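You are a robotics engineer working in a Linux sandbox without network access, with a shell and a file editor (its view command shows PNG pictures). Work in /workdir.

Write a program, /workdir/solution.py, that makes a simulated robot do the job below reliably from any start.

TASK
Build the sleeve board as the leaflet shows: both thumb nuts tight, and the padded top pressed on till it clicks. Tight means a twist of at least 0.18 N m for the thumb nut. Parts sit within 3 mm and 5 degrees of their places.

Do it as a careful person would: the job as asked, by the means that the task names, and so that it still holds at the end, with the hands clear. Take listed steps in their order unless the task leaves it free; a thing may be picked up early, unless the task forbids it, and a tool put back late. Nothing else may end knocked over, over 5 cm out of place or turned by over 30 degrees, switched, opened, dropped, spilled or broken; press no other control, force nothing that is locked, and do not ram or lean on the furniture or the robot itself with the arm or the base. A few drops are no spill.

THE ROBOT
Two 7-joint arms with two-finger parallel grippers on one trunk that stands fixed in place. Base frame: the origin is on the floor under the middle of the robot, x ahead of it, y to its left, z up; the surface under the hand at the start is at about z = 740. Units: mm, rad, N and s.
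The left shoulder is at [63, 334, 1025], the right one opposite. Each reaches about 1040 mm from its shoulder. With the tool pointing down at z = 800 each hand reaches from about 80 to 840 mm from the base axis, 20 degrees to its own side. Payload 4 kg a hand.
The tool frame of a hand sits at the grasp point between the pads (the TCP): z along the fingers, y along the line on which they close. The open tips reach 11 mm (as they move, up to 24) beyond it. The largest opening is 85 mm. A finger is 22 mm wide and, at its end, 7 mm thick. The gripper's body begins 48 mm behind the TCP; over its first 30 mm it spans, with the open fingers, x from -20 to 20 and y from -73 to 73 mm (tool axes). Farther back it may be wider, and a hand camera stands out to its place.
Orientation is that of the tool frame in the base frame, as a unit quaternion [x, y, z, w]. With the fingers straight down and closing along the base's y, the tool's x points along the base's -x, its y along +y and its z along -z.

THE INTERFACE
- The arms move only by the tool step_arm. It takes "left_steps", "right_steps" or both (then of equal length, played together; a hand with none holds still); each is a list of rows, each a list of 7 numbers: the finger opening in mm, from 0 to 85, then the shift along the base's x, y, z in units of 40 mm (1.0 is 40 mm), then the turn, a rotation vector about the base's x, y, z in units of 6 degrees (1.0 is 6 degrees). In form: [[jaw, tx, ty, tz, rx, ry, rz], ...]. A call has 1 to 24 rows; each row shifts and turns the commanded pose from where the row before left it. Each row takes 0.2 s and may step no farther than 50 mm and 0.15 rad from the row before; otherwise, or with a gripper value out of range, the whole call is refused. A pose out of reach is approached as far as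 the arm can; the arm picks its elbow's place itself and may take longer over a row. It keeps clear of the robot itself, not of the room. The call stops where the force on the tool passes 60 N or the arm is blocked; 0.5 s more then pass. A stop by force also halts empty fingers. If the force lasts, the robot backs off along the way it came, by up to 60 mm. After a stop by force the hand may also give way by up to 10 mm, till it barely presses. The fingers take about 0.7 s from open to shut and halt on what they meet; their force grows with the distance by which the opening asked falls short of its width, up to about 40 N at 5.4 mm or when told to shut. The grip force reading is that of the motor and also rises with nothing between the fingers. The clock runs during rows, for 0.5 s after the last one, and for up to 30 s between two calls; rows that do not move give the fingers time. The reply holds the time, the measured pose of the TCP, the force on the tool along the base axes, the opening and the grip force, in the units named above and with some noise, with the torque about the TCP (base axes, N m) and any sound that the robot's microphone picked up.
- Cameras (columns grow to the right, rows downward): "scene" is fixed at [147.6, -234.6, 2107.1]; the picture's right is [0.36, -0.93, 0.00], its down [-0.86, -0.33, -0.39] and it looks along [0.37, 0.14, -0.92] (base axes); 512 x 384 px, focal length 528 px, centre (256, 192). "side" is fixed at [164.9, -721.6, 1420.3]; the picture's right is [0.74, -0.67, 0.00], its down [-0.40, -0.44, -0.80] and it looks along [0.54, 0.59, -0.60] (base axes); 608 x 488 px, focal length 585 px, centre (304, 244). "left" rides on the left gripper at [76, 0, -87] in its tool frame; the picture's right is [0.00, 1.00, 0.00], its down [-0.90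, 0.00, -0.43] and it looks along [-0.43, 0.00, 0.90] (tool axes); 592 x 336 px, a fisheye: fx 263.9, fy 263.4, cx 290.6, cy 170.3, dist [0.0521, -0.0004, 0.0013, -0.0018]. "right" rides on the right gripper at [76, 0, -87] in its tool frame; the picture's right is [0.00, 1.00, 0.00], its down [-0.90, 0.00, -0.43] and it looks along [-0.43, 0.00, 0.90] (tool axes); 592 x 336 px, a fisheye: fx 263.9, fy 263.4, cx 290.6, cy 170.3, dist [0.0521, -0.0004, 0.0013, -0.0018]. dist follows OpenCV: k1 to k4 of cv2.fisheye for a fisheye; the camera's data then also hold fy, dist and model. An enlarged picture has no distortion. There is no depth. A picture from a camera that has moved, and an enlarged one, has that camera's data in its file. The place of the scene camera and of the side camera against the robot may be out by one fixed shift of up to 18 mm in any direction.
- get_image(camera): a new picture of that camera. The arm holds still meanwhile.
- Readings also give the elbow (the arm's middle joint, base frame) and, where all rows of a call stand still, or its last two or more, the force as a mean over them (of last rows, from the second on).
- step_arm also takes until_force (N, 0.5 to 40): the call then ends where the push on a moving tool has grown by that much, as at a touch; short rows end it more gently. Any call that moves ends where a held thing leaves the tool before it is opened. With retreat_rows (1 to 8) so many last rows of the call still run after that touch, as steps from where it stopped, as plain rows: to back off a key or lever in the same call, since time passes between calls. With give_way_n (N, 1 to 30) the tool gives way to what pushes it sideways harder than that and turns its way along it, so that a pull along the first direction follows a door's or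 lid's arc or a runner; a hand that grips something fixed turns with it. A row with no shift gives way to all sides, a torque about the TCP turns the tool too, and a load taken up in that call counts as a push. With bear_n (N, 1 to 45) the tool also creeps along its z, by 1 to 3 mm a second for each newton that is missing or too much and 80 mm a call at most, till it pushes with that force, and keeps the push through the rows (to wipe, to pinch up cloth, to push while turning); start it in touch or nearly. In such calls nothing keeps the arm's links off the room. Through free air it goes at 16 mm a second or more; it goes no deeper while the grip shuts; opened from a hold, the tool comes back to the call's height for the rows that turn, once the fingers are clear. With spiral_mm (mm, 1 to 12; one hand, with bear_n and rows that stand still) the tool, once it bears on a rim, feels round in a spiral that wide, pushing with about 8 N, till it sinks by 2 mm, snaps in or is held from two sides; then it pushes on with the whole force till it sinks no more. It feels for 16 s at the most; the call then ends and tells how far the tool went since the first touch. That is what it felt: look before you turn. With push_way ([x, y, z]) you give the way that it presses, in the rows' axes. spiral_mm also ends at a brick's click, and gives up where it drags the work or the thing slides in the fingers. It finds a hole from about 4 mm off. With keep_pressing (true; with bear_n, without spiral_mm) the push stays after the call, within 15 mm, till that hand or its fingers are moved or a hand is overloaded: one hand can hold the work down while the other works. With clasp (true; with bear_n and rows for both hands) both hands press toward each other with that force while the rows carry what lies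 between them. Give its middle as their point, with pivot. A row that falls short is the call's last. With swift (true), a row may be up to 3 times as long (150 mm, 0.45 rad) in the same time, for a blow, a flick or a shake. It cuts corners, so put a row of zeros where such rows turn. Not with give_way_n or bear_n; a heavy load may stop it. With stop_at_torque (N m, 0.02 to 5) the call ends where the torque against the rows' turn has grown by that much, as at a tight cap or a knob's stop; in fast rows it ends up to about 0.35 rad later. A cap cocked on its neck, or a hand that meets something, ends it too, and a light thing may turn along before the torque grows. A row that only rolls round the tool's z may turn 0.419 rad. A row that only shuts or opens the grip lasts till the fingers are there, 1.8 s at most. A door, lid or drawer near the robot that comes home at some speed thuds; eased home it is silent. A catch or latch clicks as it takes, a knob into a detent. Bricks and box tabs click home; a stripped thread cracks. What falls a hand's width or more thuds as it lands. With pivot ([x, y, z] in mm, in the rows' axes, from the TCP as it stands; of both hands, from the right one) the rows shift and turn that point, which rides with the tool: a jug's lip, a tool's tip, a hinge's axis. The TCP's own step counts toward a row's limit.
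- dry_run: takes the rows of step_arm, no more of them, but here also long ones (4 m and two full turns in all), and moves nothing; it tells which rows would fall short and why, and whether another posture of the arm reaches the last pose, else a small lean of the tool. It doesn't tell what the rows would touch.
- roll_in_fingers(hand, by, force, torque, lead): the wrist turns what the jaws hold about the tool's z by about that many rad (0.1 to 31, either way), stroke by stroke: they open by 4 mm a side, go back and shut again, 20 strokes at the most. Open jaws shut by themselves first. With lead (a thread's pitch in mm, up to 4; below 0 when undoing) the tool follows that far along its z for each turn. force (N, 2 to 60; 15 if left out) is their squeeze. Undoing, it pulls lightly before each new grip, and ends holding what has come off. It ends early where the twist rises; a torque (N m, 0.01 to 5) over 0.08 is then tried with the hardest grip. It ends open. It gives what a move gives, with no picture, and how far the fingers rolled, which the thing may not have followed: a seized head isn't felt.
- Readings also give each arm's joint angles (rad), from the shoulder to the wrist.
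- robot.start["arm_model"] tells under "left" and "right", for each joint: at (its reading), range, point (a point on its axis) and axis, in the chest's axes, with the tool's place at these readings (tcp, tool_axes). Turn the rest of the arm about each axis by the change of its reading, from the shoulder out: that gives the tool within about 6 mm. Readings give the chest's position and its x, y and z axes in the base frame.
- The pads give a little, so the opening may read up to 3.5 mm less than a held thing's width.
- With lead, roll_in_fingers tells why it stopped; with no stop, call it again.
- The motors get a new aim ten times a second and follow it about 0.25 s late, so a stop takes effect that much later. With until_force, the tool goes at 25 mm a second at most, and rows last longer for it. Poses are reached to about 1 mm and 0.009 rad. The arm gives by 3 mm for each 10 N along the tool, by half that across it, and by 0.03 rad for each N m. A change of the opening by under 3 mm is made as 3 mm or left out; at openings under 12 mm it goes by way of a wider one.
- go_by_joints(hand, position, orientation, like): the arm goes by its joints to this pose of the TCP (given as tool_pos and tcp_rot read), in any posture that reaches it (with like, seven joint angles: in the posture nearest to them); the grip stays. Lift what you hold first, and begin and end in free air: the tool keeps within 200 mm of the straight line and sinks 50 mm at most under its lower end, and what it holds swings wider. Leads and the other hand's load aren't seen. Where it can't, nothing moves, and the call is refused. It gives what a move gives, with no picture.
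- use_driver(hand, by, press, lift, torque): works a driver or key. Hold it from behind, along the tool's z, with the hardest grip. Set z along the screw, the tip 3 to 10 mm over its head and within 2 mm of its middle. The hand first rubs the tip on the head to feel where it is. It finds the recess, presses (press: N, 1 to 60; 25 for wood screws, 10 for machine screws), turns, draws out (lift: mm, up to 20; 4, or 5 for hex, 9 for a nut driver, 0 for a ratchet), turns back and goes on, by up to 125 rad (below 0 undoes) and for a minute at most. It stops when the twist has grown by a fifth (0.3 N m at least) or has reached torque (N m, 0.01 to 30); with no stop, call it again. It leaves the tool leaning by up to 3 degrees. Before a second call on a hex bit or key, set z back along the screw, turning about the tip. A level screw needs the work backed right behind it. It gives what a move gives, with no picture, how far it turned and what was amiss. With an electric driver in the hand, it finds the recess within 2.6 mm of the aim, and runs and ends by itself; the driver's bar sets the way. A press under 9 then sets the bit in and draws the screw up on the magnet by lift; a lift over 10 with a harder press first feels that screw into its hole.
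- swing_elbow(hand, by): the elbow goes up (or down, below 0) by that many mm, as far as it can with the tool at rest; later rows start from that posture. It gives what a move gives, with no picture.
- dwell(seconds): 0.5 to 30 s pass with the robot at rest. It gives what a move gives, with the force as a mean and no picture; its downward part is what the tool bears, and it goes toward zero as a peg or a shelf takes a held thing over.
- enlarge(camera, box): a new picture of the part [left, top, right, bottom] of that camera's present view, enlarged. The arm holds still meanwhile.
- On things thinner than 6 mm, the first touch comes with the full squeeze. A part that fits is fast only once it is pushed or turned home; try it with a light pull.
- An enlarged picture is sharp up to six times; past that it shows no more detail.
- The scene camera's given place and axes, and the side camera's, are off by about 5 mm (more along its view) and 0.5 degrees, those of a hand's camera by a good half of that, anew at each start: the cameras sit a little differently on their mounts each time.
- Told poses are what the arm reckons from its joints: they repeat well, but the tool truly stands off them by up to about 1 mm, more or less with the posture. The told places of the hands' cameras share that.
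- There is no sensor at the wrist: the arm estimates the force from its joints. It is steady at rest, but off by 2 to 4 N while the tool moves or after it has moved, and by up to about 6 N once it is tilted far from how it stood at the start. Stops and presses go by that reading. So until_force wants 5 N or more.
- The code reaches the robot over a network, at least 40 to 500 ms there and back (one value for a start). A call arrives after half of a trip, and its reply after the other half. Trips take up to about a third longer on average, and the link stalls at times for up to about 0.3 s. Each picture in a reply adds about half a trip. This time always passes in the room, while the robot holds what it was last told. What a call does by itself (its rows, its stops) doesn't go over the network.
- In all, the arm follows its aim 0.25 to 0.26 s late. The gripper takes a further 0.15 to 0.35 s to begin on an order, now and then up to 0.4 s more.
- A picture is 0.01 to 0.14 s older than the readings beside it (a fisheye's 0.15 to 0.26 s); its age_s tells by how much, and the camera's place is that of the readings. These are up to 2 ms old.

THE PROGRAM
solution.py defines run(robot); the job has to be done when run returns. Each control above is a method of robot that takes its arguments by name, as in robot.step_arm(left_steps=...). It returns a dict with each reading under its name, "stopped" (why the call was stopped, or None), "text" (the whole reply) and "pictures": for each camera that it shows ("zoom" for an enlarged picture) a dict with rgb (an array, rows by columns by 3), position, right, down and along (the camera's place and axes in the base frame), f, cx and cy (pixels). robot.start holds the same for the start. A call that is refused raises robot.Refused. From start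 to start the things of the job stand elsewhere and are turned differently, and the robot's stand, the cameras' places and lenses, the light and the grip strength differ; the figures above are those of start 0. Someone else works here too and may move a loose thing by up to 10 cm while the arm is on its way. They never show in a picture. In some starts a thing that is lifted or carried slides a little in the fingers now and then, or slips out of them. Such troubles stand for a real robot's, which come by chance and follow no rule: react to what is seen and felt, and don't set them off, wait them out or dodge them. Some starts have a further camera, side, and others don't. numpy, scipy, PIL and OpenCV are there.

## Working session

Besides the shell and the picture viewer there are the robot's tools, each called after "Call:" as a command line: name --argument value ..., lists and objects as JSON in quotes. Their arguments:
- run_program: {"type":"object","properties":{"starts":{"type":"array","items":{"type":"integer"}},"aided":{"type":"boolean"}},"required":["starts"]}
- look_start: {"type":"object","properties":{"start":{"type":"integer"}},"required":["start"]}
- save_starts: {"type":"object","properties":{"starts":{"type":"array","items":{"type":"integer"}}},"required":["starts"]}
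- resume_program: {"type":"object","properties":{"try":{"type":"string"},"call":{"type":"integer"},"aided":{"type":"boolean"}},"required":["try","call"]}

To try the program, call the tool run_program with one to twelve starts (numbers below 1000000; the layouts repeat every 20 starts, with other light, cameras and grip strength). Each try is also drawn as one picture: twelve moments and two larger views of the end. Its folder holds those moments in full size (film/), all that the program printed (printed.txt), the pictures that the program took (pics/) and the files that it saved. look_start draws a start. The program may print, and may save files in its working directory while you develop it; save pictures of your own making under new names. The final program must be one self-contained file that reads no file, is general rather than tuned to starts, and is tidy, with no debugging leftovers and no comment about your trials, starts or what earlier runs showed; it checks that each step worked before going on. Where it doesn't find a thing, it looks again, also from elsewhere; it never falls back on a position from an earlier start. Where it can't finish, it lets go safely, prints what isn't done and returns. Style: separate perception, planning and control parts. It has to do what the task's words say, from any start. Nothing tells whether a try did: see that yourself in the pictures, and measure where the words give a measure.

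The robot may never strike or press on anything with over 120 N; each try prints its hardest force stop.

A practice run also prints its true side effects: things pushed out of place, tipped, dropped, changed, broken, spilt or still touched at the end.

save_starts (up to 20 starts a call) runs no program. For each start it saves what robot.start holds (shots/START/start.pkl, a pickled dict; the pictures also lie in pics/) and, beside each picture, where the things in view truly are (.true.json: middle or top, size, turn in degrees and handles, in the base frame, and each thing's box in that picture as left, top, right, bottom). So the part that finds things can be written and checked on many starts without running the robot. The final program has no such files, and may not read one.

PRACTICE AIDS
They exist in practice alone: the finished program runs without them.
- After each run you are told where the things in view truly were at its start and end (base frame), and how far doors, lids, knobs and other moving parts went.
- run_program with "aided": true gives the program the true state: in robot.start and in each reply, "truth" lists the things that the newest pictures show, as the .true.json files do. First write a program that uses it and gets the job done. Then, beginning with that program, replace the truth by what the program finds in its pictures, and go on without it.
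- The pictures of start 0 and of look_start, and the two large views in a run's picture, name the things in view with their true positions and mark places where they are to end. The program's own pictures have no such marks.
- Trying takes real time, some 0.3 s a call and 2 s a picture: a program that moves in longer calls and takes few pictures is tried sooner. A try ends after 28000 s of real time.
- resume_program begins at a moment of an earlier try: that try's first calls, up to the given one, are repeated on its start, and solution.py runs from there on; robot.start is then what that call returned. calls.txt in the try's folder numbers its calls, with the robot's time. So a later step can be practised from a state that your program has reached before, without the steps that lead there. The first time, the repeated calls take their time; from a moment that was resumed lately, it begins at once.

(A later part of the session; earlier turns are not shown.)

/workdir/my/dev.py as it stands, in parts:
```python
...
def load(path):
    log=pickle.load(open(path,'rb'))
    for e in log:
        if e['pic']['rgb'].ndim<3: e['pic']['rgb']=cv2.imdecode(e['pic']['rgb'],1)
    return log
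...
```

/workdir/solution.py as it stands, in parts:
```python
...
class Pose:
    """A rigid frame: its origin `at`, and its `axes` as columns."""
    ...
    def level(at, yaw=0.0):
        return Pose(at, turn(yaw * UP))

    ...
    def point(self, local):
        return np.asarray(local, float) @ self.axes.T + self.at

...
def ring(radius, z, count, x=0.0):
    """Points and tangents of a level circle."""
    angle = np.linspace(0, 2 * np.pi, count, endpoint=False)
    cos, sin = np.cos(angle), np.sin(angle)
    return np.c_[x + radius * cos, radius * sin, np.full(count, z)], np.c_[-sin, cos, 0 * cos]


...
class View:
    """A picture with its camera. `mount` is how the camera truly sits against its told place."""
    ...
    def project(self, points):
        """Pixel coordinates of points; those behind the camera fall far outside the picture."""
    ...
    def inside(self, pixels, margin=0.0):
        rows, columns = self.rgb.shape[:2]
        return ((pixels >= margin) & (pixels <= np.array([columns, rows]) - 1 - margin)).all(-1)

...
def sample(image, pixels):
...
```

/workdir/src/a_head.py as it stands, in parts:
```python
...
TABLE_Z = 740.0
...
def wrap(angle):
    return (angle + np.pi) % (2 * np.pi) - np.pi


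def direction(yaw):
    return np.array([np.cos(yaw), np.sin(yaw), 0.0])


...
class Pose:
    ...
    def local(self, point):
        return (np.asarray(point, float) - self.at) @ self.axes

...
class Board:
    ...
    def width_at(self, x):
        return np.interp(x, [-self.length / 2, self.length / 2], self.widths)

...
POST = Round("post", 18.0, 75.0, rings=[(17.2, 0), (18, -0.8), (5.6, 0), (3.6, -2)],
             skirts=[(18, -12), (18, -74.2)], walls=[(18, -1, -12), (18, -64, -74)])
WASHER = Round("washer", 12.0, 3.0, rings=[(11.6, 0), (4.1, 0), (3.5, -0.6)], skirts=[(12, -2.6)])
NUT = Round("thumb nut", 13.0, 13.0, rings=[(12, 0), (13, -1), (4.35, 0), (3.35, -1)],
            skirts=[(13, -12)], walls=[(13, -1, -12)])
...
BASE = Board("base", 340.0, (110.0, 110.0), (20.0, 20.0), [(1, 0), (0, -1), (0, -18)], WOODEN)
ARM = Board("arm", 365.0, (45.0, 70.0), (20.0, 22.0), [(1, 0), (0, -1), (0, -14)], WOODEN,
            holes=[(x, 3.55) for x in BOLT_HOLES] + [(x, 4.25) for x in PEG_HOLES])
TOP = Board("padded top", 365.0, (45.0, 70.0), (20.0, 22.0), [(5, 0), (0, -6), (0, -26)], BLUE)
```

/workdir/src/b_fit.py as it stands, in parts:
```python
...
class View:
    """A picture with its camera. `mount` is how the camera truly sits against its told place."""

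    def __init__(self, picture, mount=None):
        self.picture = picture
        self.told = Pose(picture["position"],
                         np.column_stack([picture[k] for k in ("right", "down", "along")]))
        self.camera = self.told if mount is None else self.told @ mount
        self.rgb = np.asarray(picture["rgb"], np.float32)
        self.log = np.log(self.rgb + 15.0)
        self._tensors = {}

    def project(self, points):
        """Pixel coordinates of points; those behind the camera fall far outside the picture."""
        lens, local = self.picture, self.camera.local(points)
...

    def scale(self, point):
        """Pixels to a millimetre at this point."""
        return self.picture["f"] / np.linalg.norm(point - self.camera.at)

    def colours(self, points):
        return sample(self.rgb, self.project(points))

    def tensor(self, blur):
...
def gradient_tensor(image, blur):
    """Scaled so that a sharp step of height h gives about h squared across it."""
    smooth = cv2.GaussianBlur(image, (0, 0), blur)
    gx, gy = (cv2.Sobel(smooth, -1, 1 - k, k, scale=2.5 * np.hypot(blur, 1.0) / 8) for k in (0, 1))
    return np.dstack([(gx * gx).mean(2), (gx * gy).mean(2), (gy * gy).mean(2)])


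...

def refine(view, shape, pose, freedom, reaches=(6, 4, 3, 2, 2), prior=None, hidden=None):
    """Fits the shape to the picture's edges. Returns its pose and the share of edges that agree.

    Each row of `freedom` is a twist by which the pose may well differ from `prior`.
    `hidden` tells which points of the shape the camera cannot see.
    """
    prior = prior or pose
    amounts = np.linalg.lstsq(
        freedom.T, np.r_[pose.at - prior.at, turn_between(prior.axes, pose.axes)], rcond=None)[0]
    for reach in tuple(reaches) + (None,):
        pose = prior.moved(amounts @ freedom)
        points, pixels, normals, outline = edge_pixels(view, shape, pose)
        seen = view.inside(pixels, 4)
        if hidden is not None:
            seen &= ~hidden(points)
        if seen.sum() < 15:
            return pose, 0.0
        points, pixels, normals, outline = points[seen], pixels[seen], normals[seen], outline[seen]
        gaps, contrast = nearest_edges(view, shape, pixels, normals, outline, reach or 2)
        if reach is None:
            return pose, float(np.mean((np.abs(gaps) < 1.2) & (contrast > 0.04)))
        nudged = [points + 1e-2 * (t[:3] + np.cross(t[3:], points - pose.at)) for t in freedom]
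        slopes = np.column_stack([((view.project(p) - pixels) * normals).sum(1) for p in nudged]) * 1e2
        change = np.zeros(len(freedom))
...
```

```bash
cd /workdir
cat > my/t2.py <<'EOF'
exec(open('my/dev.py').read())
import json
def truth(s):
    seen={}
    for f in glob.glob(f'shots/{s}/pics/*.true.json'):
        for th in json.load(open(f))['things']: seen.setdefault(th['name'],{})[tuple(th['centre'])]=th
    return {k:list(v.values()) for k,v in seen.items()}
if __name__=='__main__':
  for s in range(20):
    d=pickle.load(open(f'shots/{s}/start.pkl','rb')); T=truth(s)
    for c in ('scene','left','right'):
        v=View(d['pictures'][c]); o=f'{s:2d} {c:5s}'
        def ch(P):
            px=v.project(P); ok=v.inside(px)
            if ok.sum()<3: return '      --       '
            l=sample(v.log,px[ok]); return '%5.2f %5.2f %4.1f'%(np.median(l[:,0]-l[:,1]),np.median(l[:,1]-l[:,2]),np.median(l.mean(1)))
        X,Y=np.meshgrid(np.arange(300,800,10),np.arange(-500,500,10)); o+=' table '+ch(np.c_[X.ravel(),Y.ravel(),X.ravel()*0+740])
        for n in ('sleeve board base','padded top'):
            t=T[n][0]; p=Pose.level([*t['centre'][:2],758 if 'base' in n else 786],np.radians(t['yaw']))
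            o+=' '+n[-4:]+' '+ch(p.point([[x,y,0] for x in range(-150,150,5) for y in (-10,0,10)]))
        for n in ('washer','thumb nut'):
            t=T[n][0]; o+=' '+n[-3:]+' '+ch(ring(8,0,12)[0]+[*t['centre'][:2],t['foot_top_z'][1]]) if c=='left' else ''
        if s%2==0 or c=='left': print(o)
EOF
python3 my/t2.py
```

```text
 0 scene table -0.07  0.16  4.7 base  0.23  0.44  4.8  top -0.07 -0.14  4.6
 0 left  table -0.05  0.19  4.7 base  0.26  0.51  4.8  top  0.01  0.00  5.0 her  0.04  0.11  5.1 nut  0.32  1.10  4.5
 0 right table -0.06  0.17  4.8 base  0.24  0.45  5.0  top -0.02 -0.10  4.9
 1 left  table -0.05  0.20  4.9 base  0.26  0.50  5.0  top  0.01  0.03  5.1 her  0.03  0.12  5.1 nut  0.33  0.92  4.6
 2 scene table -0.12  0.07  4.6 base  0.23  0.37  4.7  top -0.10 -0.25  4.5
 2 left  table -0.08  0.10  4.8 base  0.25  0.41  4.9  top -0.02 -0.12  4.9 her  0.01  0.03  5.1 nut  0.28  0.85  4.5
 2 right table -0.13  0.06  4.8 base  0.19  0.37  4.9  top -0.08 -0.16  4.8
 3 left  table -0.10  0.10  4.8 base  0.22  0.41  4.9  top -0.05 -0.13  4.9 her  0.00  0.02  5.0 nut  0.29  0.88  4.4
 4 scene table -0.05  0.14  4.7 base  0.22  0.35  4.8  top -0.05 -0.17  4.6
 4 left  table -0.11  0.12  4.9 base  0.19  0.40  5.0  top -0.05 -0.10  4.9 her -0.01  0.05  5.0 nut  0.24  0.82  4.5
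 4 right table -0.08  0.12  4.6 base  0.22  0.38  4.7  top -0.02 -0.02  3.8
 5 left  table -0.06  0.12  4.7 base  0.27  0.44  4.8  top -0.01 -0.01  4.9 her  0.03  0.03  5.2 nut  0.31  1.00  4.5
 6 scene table -0.08  0.14  4.7 base  0.23  0.40  4.8  top -0.07 -0.17  4.5
 6 left  table -0.06  0.16  4.9 base  0.24  0.46  5.0  top -0.02 -0.08  5.0 her  0.02  0.07  5.1 nut  0.29  0.96  4.6
 6 right table -0.09  0.14  4.8 base  0.21  0.42  4.9  top  0.01  0.08  3.4
 7 left  table -0.04  0.15  4.7 base  0.26  0.44  4.9  top  0.01 -0.09  4.9 her  0.05  0.04  5.2 nut  0.29  0.93  4.5
 8 scene table -0.07  0.10  4.7 base  0.25  0.40  4.8  top -0.06 -0.19  4.6
 8 left  table -0.06  0.13  4.8 base  0.25  0.44  4.9  top -0.01 -0.04  5.0 her  0.03  0.05  4.9 nut  0.29  0.83  4.4
 8 right table -0.02  0.13  4.8 base  0.27  0.43  4.9  top  0.05  0.04  4.1
 9 left  table -0.05  0.20  4.6 base  0.27  0.50  4.8  top       --        her  0.04  0.08  5.1 nut  0.29  0.96  4.5
10 scene table -0.06  0.12  4.8 base  0.23  0.38  4.9  top -0.05 -0.17  4.5
10 left  table -0.05  0.13  4.8 base  0.24  0.41  4.9  top  0.00 -0.09  4.8 her  0.04  0.04  5.0 nut  0.29  0.94  4.3
10 right table -0.05  0.14  4.9 base  0.20  0.35  5.1  top -0.02 -0.12  4.8
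11 left  table -0.03  0.17  4.9 base  0.27  0.47  5.0  top  0.02 -0.08  4.9 her  0.06  0.11  5.0 nut  0.32  0.81  4.4
12 scene table -0.06  0.16  4.8 base  0.21  0.39  4.9  top -0.05 -0.13  4.7
12 left  table -0.04  0.18  4.7 base  0.26  0.47  4.9  top  0.00 -0.01  4.9 her  0.03  0.05  5.3 nut  0.28  1.04  4.6
12 right table -0.05  0.15  4.8 base  0.23  0.42  4.9  top  0.06  0.09  4.0
13 left  table -0.09  0.12  4.9 base  0.21  0.42  5.0  top -0.03 -0.10  4.9 her  0.01  0.06  5.0 nut  0.30  0.96  4.4
14 scene table -0.09  0.08  4.6 base  0.22  0.34  4.8  top -0.08 -0.23  4.5
14 left  table -0.13  0.05  4.7 base  0.18  0.33  4.8  top -0.07 -0.16  4.7 her -0.05 -0.01  4.6 nut  0.26  0.83  4.0
14 right table -0.14  0.03  4.7 base  0.18  0.33  4.8  top -0.10 -0.20  4.5
15 left  table -0.01  0.20  5.0 base  0.24  0.44  5.1  top  0.03  0.07  5.0 her  0.07  0.13  5.2 nut  0.33  1.08  4.6
16 scene table -0.11  0.10  4.7 base  0.18  0.31  4.9  top -0.10 -0.20  4.7
16 left  table -0.05  0.16  4.8 base  0.25  0.45  5.0  top  0.00 -0.03  5.1 her  0.04  0.07  5.0 nut  0.32  0.75  4.5
16 right table -0.06  0.15  4.8 base  0.24  0.44  5.0  top -0.02 -0.09  5.0
17 left  table -0.07  0.13  4.8 base  0.23  0.42  4.9  top -0.02 -0.11  5.0 her  0.03  0.06  5.0 nut  0.33  0.99  4.3
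18 scene table -0.07  0.11  4.7 base  0.25  0.40  4.8  top -0.05 -0.18  4.5
18 left  table -0.12  0.09  4.8 base  0.18  0.38  5.0  top -0.06 -0.12  5.0 her -0.03 -0.01  5.1 nut  0.25  0.91  4.4
18 right table -0.07  0.11  4.8 base  0.22  0.38  5.0  top -0.01 -0.07  4.3
19 left  table -0.06  0.17  4.8 base  0.26  0.49  4.9  top -0.00 -0.06  5.0 her  0.02  0.10  4.9 nut  0.30  0.95  4.3
```

```bash
cd /workdir; python3 - <<'EOF'
import re
s=open('src/b_fit.py').read()
s=s.replace('''    def __init__(self, picture, mount=None):
        self.picture = picture
''','''    def __init__(self, picture, mount=None, table_colour=None, blockers=()):
        self.picture, self.blockers = picture, list(blockers)
''')
s=s.replace('''    """A picture with its camera. `mount` is how the camera truly sits against its told place."""
''','''    """A picture with its camera.

    `mount` is how the camera truly sits against its told place, `table_colour` the hue that the
    table has in this camera, and `blockers` are (pose, low, high) boxes that stand in the way.
    """
''')
s=s.replace('''        self._tensors = {}

''','''        self.table_colour = table_colour
        self._tensors = {}

''',1)
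s=s.replace('''    def scale(self, point):''','''    def sees(self, points, margin=0.0):
        """Which points lie in the picture with no blocker before them."""
        seen = self.inside(self.project(points), margin)
        for pose, low, high in self.blockers:
            eye = pose.local(self.camera.at)
            ray = pose.local(points) - eye + 1e-9
            first, second = (low - eye) / ray, (high - eye) / ray
            enter, leave = np.minimum(first, second).max(-1), np.maximum(first, second).min(-1)
            seen &= ~((enter < leave) & (leave > 0) & (enter < 1))
        return seen

    def scale(self, point):''')
s=s.replace('''    def colours(self, points):
        return sample(self.rgb, self.project(points))
''','''    def hues(self, points):
        """Redness (red over green), warmth (green over blue) and lightness, against the table's."""
        red, green, blue = np.moveaxis(sample(self.log, self.project(points)), -1, 0)
        hues = np.stack([red - green, green - blue, (red + green + blue) / 3], -1)
        if self.table_colour is None:
            table = level_grid([550, 0, TABLE_Z], (250, 500), 10).reshape(-1, 3)
            self.table_colour = np.zeros(3)
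            found = self.hues(table[self.sees(table)])
            self.table_colour = np.median(found[found[:, 0] < np.percentile(found[:, 0], 50)], 0)
        return hues - self.table_colour
''')
s=s.replace('''def refine(view, shape, pose, freedom, reaches=(6, 4, 3, 2, 2), prior=None, hidden=None):''','''def refine(view, shape, pose, freedom, reaches=(6, 4, 3, 2, 2), prior=None):''')
s=s.replace('''    `hidden` tells which points of the shape the camera cannot see.
''','')
s=s.replace('''        seen = view.inside(pixels, 4)
        if hidden is not None:
            seen &= ~hidden(points)
''','''        seen = view.sees(points, 4)
''')
open('src/b_fit.py','w').write(s)
EOF
cat > src/c_spot.py <<'EOF'

def level_grid(middle, half, step):
    """Points of a level plane: rows along x and columns along y."""
    x, y = (np.arange(-(h // step), h // step + 1) * step for h in half)
    return np.dstack(np.meshgrid(x, y, [0.0], indexing="ij")) + np.asarray(middle, float)


def is_wood(hues):
    return (np.abs(hues[..., 0] - 0.32) < 0.14) & (np.abs(hues[..., 1] - 0.33) < 0.22)


def is_cloth(hues):
    return (hues[..., 1] + 0.12 * np.minimum(-hues[..., 2], 0.5) < -0.21) & (hues[..., 2] > -0.9)


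def peaks(score, count, apart):
    """The places of the highest peaks, at least `apart` cells from each other."""
    score = score.copy()
    for _ in range(count):
        row, column = np.unravel_index(score.argmax(), score.shape)
        yield score[row, column], row, column
        cv2.circle(score, (int(column), int(row)), int(apart), -9.0, -1)


def spot_board(view, shape, z, step=4.0):
    """Where a board of this shape lies best in a wide picture, with a score of up to 1."""
    points = level_grid([620, 0, z], (520, 800), step)
    hues = cv2.GaussianBlur(view.hues(points).astype(np.float32), (0, 0), 1.0 if shape is TOP else 0.3)
    evidence = np.where(is_cloth(hues) if shape is TOP else is_wood(hues), 1.0, -1.0)
    evidence = (evidence * view.sees(points)).astype(np.float32)
    around = level_grid([0, 0, 0], (200, 200), step)
    best = (-1.0, None)
    for yaw in np.radians(np.arange(0, 180 if shape is BASE else 360, 3)):
        along, across = np.abs(around @ direction(yaw)), np.abs(around @ direction(yaw + np.pi / 2))
        outside = np.maximum(along - shape.length / 2, across - shape.width_at(around @ direction(yaw)) / 2)
        body, band = outside < 0, (outside > 0) & (outside < 18)
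        kernel = (body / body.sum() - band / band.sum()).astype(np.float32) / 2
        score, row, column = next(peaks(cv2.filter2D(evidence, -1, kernel, borderType=0), 1, 1))
        if score > best[0]:
            best = (score, Pose.level(points[row, column], yaw))
    return best[1], float(best[0])


def spot_round(view, shape, z, middle, half, count, step=1.0):
    """Places at height z where a picture shows the part's face: two circles, one inside the other."""
    points = level_grid([middle[0], middle[1], z], half, step)
    tensor = gradient_tensor(sample(view.log, view.project(points)), 0.8)
    tensor /= (np.sqrt(tensor[..., 0] + tensor[..., 2]) + 0.15)[..., None] ** 2
    tensor *= view.sees(points)[..., None]
    around = level_grid([0, 0, 0], (shape.radius + 3,) * 2, step)
    radius, twice = np.linalg.norm(around, axis=2), 2 * np.arctan2(around[..., 0], around[..., 1])
    score = 1.0
    for circle in (shape.radius - 0.4, shape.rings[-1][0] + 0.3):
        weight = np.exp(-((radius - circle) / 0.8) ** 2)
        weight /= weight.sum()
        radial = (cv2.filter2D(tensor[..., 0] - tensor[..., 2], -1, weight * np.cos(twice))
                  + cv2.filter2D(2 * tensor[..., 1], -1, weight * np.sin(twice)))
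        score = score * np.sqrt(np.maximum(radial, 0))
    return [(float(s), points[row, column]) for s, row, column in peaks(score, count, shape.radius / step)]

EOF
cat > my/t3.py <<'EOF'
exec(open('my/t2.py').read().split("if __name__")[0])
for s in range(20):
    d=pickle.load(open(f'shots/{s}/start.pkl','rb')); T=truth(s)
    for c in ('scene','right'):
        v=View(d['pictures'][c]); o=f'{s:2d} {c:5s}'; t0=time.time()
        for n,sh,z in (('sleeve board base',BASE,758),('sleeve board arm',ARM,774),('padded top',TOP,780)):
            p,q=spot_board(v,sh,z); t=T[n][0]
            dy=np.degrees(wrap(p.yaw-np.radians(t['yaw']))); 
            if sh is BASE: dy=(dy+90)%180-90
            o+=' | %s q%.2f d%4.0f a%4.0f'%(n[-4:],q,np.linalg.norm(p.at[:2]-t['centre'][:2]),dy)
        print(o,round(time.time()-t0,1))
    v=View(d['pictures']['left']); o='      left '
    for n,sh,z in (('washer',WASHER,757),('thumb nut',NUT,759),('wooden post',POST,821)):
        t0=time.time()
        o+=' | '+n[-4:]+' '+' '.join('%.2f:%d'%(q,min(np.linalg.norm(p[:2]-t['centre'][:2]) for t in T[n])) for q,p in spot_round(v,sh,z,(640,300),(220,260),4))
    print(o,round(time.time()-t0,1))
EOF
python3 my/t3.py
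```

```text
 0 scene | base q0.70 d  19 a   2 |  arm q0.79 d  10 a   1 |  top q0.88 d  13 a   1 1.7
 0 right | base q0.90 d   2 a  -1 |  arm q0.53 d   9 a   1 |  top q0.69 d  11 a   1 1.6
      left  | sher 0.54:58 0.52:58 0.41:3 0.34:2 |  nut 0.57:1 0.56:2 0.40:53 0.33:54 | post 0.50:1 0.48:1 0.25:105 0.20:102 0.1
 1 scene | base q0.94 d  17 a   0 |  arm q0.79 d  14 a  -1 |  top q0.89 d  10 a  -1 1.6
 1 right | base q0.83 d   4 a   0 |  arm q0.52 d 350 a -61 |  top q0.47 d  22 a  -1 1.7
      left  | sher 0.46:51 0.46:51 0.32:6 0.21:5 |  nut 0.49:6 0.48:6 0.32:60 0.21:59 | post 0.46:5 0.42:5 0.22:239 0.20:110 0.1
 2 scene | base q0.90 d  11 a  -2 |  arm q0.81 d  11 a  -1 |  top q0.89 d  11 a  -1 1.7
 2 right | base q0.90 d   8 a   1 |  arm q0.63 d  90 a 176 |  top q0.37 d  36 a   2 1.6
      left  | sher 0.48:54 0.47:54 0.33:2 0.15:0 |  nut 0.50:2 0.48:2 0.34:56 0.15:58 | post 0.45:3 0.39:4 0.25:103 0.24:103 0.1
 3 scene | base q0.83 d  20 a  -2 |  arm q0.59 d 310 a  16 |  top q0.74 d  11 a   1 1.7
 3 right | base q0.89 d   3 a   1 |  arm q0.68 d   8 a 175 |  top q0.38 d   1 a   1 1.8
      left  | sher 0.49:60 0.46:60 0.22:4 0.22:2 |  nut 0.51:4 0.50:4 0.22:53 0.21:51 | post 0.48:5 0.46:5 0.27:110 0.26:107 0.1
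 4 scene | base q0.64 d   5 a  -2 |  arm q0.70 d   2 a-175 |  top q0.91 d   5 a  -1 1.7
 4 right | base q0.90 d  11 a   1 |  arm q0.64 d  18 a 176 |  top q0.44 d  10 a  -1 1.6
      left  | sher 0.50:53 0.48:52 0.27:2 0.25:1 |  nut 0.53:3 0.49:4 0.27:57 0.24:57 | post 0.42:4 0.40:5 0.28:109 0.27:107 0.1
 5 scene | base q0.89 d  19 a   1 |  arm q0.77 d  16 a  -2 |  top q0.89 d  15 a   1 1.6
 5 right | base q0.89 d   3 a   1 |  arm q0.69 d  13 a 175 |  top q0.39 d  11 a   1 1.6
      left  | sher 0.55:54 0.54:54 0.49:0 0.24:2 |  nut 0.58:2 0.57:2 0.48:56 0.22:56 | post 0.55:4 0.50:4 0.25:235 0.20:104 0.1
 6 scene | base q0.73 d  17 a   1 |  arm q0.66 d 358 a 158 |  top q0.88 d  17 a  -1 1.6
 6 right | base q0.90 d  12 a   1 |  arm q0.53 d 329 a -19 |  top q0.44 d  30 a  -4 1.7
      left  | sher 0.48:58 0.44:57 0.43:3 0.37:3 |  nut 0.51:2 0.47:2 0.44:52 0.39:53 | post 0.44:2 0.41:3 0.26:98 0.23:236 0.1
 7 scene | base q0.91 d  16 a  -1 |  arm q0.72 d  24 a  -0 |  top q0.90 d  23 a  -0 1.6
 7 right | base q0.84 d   9 a  -1 |  arm q0.75 d   7 a  -0 |  top q0.55 d   6 a  -0 1.6
      left  | sher 0.58:3 0.54:53 0.48:53 0.21:4 |  nut 0.60:3 0.59:58 0.54:3 0.22:59 | post 0.52:2 0.50:1 0.25:89 0.19:84 0.1
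 8 scene | base q0.89 d  11 a   1 |  arm q0.79 d  14 a  -2 |  top q0.87 d  18 a   1 1.6
 8 right | base q0.80 d  13 a   1 |  arm q0.76 d   9 a  -2 |  top q0.42 d  16 a   1 1.6
      left  | sher 0.56:52 0.52:50 0.40:3 0.25:3 |  nut 0.58:5 0.55:6 0.39:60 0.24:59 | post 0.52:8 0.51:7 0.27:112 0.25:113 0.1
 9 scene | base q0.90 d  12 a  -1 |  arm q0.54 d 354 a  77 |  top q0.65 d   7 a   2 1.5
 9 right | base q0.85 d   4 a  -1 |  arm q0.72 d   8 a   2 |  top q0.75 d  11 a  -1 1.6
      left  | sher 0.67:1 0.61:54 0.53:53 0.50:3 |  nut 0.68:56 0.65:2 0.57:3 0.50:56 | post 0.57:5 0.53:5 0.22:93 0.19:138 0.1
10 scene | base q0.90 d  11 a   0 |  arm q0.54 d 320 a -20 |  top q0.59 d  16 a-176 1.6
10 right | base q0.71 d   8 a   0 |  arm q0.74 d   3 a   1 |  top q0.60 d   4 a  -2 1.7
      left  | sher 0.52:60 0.50:60 0.28:5 0.20:6 |  nut 0.55:5 0.51:4 0.28:50 0.20:50 | post 0.44:4 0.41:4 0.25:96 0.23:93 0.1
11 scene | base q0.89 d   4 a   1 |  arm q0.78 d   9 a  -0 |  top q0.93 d   7 a  -0 1.6
11 right | base q0.75 d   5 a   1 |  arm q0.67 d   9 a  -0 |  top q0.53 d  10 a  -3 1.6
      left  | sher 0.45:54 0.42:53 0.40:4 0.26:4 |  nut 0.49:5 0.45:5 0.42:57 0.27:57 | post 0.41:4 0.38:5 0.26:106 0.22:255 0.1
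12 scene | base q0.92 d  20 a   2 |  arm q0.76 d  21 a   0 |  top q0.92 d  17 a   0 1.6
12 right | base q0.89 d   2 a   2 |  arm q0.78 d   5 a   0 |  top q0.40 d  15 a   0 1.6
      left  | sher 0.59:56 0.58:3 0.55:3 0.55:55 |  nut 0.64:2 0.58:3 0.56:55 0.54:55 | post 0.58:4 0.51:2 0.23:109 0.21:173 0.1
13 scene | base q0.72 d   8 a   2 |  arm q0.57 d 273 a -76 |  top q0.75 d  12 a   2 1.6
13 right | base q0.81 d   5 a  -1 |  arm q0.75 d   6 a  -1 |  top q0.57 d   2 a  -1 1.5
      left  | sher 0.56:57 0.51:57 0.45:2 0.36:2 |  nut 0.61:1 0.54:1 0.45:54 0.35:53 | post 0.51:0 0.49:0 0.23:95 0.20:94 0.1
14 scene | base q0.60 d   5 a   1 |  arm q0.71 d   8 a-177 |  top q0.90 d   8 a  -0 1.6
14 right | base q0.82 d   8 a  -2 |  arm q0.71 d  10 a  -0 |  top q0.53 d   8 a  -0 1.6
      left  | sher 0.56:60 0.56:60 0.47:5 0.40:5 |  nut 0.60:3 0.58:5 0.46:50 0.42:51 | post 0.47:3 0.25:98 0.20:98 0.19:253 0.1
15 scene | base q0.89 d  11 a   0 |  arm q0.76 d   8 a   1 |  top q0.86 d   9 a   1 1.5
15 right | base q0.81 d   6 a   0 |  arm q0.60 d 308 a-119 |  top q0.56 d  33 a  -2 1.6
      left  | sher 0.42:56 0.37:56 0.19:240 0.17:3 |  nut 0.43:4 0.39:2 0.19:241 0.18:55 | post 0.35:4 0.35:4 0.21:114 0.18:204 0.1
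16 scene | base q0.91 d   5 a   1 |  arm q0.79 d   7 a   0 |  top q0.89 d  12 a   0 1.5
16 right | base q0.89 d   5 a   1 |  arm q0.52 d 377 a 153 |  top q0.76 d  21 a   0 1.6
      left  | sher 0.41:51 0.40:51 0.17:6 0.16:242 |  nut 0.42:4 0.41:5 0.18:61 0.16:240 | post 0.35:6 0.30:7 0.22:113 0.20:114 0.1
17 scene | base q0.95 d  16 a   1 |  arm q0.82 d  15 a  -1 |  top q0.89 d  14 a  -1 1.6
17 right | base q0.86 d  10 a   1 |  arm q0.75 d   8 a  -1 |  top q0.49 d   6 a  -1 1.6
      left  | sher 0.48:55 0.42:54 0.41:1 0.25:1 |  nut 0.53:1 0.44:1 0.43:55 0.26:56 | post 0.39:1 0.38:1 0.21:227 0.21:100 0.1
18 scene | base q0.79 d  18 a  -1 |  arm q0.74 d  45 a   1 |  top q0.90 d  23 a   1 1.6
18 right | base q0.93 d   4 a   2 |  arm q0.82 d  13 a  -2 |  top q0.45 d  13 a   1 1.7
      left  | sher 0.51:53 0.51:54 0.49:2 0.38:2 |  nut 0.57:2 0.55:3 0.54:58 0.39:57 | post 0.53:1 0.52:2 0.22:104 0.18:95 0.1
19 scene | base q0.70 d   9 a   1 |  arm q0.64 d  55 a   2 |  top q0.89 d   9 a  -1 1.7
19 right | base q0.89 d   1 a   1 |  arm q0.69 d   5 a 176 |  top q0.38 d   5 a  -1 1.6
      left  | sher 0.56:1 0.53:54 0.46:54 0.33:1 |  nut 0.57:56 0.55:2 0.52:3 0.35:56 | post 0.48:3 0.46:3 0.20:105 0.17:96 0.1
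```

```bash
cd /workdir && ls -la . src my runs
```

```text
.:
total 64
drwxr-xr-x  8 agent agent  4096 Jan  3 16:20 .
drwxr-xr-x 22 root  root   4096 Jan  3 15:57 ..
drwxr-xr-x  2 agent agent  4096 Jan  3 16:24 my
drwxr-xr-x  2 agent agent  4096 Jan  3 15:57 pics
drwxr-xr-x  6 agent agent  4096 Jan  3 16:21 runs
drwxr-xr-x 22 agent agent  4096 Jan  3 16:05 shots
-rw-r--r--  1 agent agent 27034 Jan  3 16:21 solution.py
drwxr-xr-x  2 agent agent  4096 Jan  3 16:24 src
drwxr-xr-x  3 agent agent  4096 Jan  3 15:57 start0

my:
total 9708
drwxr-xr-x 2 agent agent    4096 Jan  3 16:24 .
drwxr-xr-x 8 agent agent    4096 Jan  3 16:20 ..
-rw-r--r-- 1 agent agent 2127296 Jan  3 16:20 a.png
-rw-r--r-- 1 agent agent 1302260 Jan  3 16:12 b.png
-rw-r--r-- 1 agent agent    1334 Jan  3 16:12 cam.py
-rw-r--r-- 1 agent agent    1364 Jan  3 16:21 dev.py
-rw-r--r-- 1 agent agent    1439 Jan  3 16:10 e1.py
-rw-r--r-- 1 agent agent    1715 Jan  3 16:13 e2.py
-rw-r--r-- 1 agent agent     564 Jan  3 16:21 e3.py
-rw-r--r-- 1 agent agent   21252 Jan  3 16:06 layout.txt
-rw-r--r-- 1 agent agent    2227 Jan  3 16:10 lib0.py
-rw-r--r-- 1 agent agent     648 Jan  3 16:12 logmont.py
-rw-r--r-- 1 agent agent     577 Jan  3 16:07 mont.py
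-rw-r--r-- 1 agent agent     278 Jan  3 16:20 mountL0.pkl
-rw-r--r-- 1 agent agent     787 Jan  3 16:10 reach.py
-rw-r--r-- 1 agent agent 2912274 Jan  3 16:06 scenes0.png
-rw-r--r-- 1 agent agent 3501690 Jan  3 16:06 scenes1.png
-rw-r--r-- 1 agent agent     947 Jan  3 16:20 t1.py
-rw-r--r-- 1 agent agent    1330 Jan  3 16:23 t2.py
-rw-r--r-- 1 agent agent    1002 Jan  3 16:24 t3.py
-rw-r--r-- 1 agent agent    1438 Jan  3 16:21 trace.py

runs:
total 24
drwxr-xr-x 6 agent agent 4096 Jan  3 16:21 .
drwxr-xr-x 8 agent agent 4096 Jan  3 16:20 ..
drwxr-xr-x 4 agent agent 4096 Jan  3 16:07 002_start0
drwxr-xr-x 4 agent agent 4096 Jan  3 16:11 003_start0
drwxr-xr-x 4 agent agent 4096 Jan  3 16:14 004_start0
drwxr-xr-x 4 agent agent 4096 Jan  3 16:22 005_start0

src:
total 44
drwxr-xr-x 2 agent agent  4096 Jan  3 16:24 .
drwxr-xr-x 8 agent agent  4096 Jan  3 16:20 ..
-rw-r--r-- 1 agent agent  7954 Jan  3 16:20 a_head.py
-rw-r--r-- 1 agent agent 10721 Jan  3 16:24 b_fit.py
-rw-r--r-- 1 agent agent  3132 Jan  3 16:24 c_spot.py
-rw-r--r-- 1 agent agent  1837 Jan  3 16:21 d_plan.py
-rw-r--r-- 1 agent agent  5744 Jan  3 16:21 e_hand.py
```

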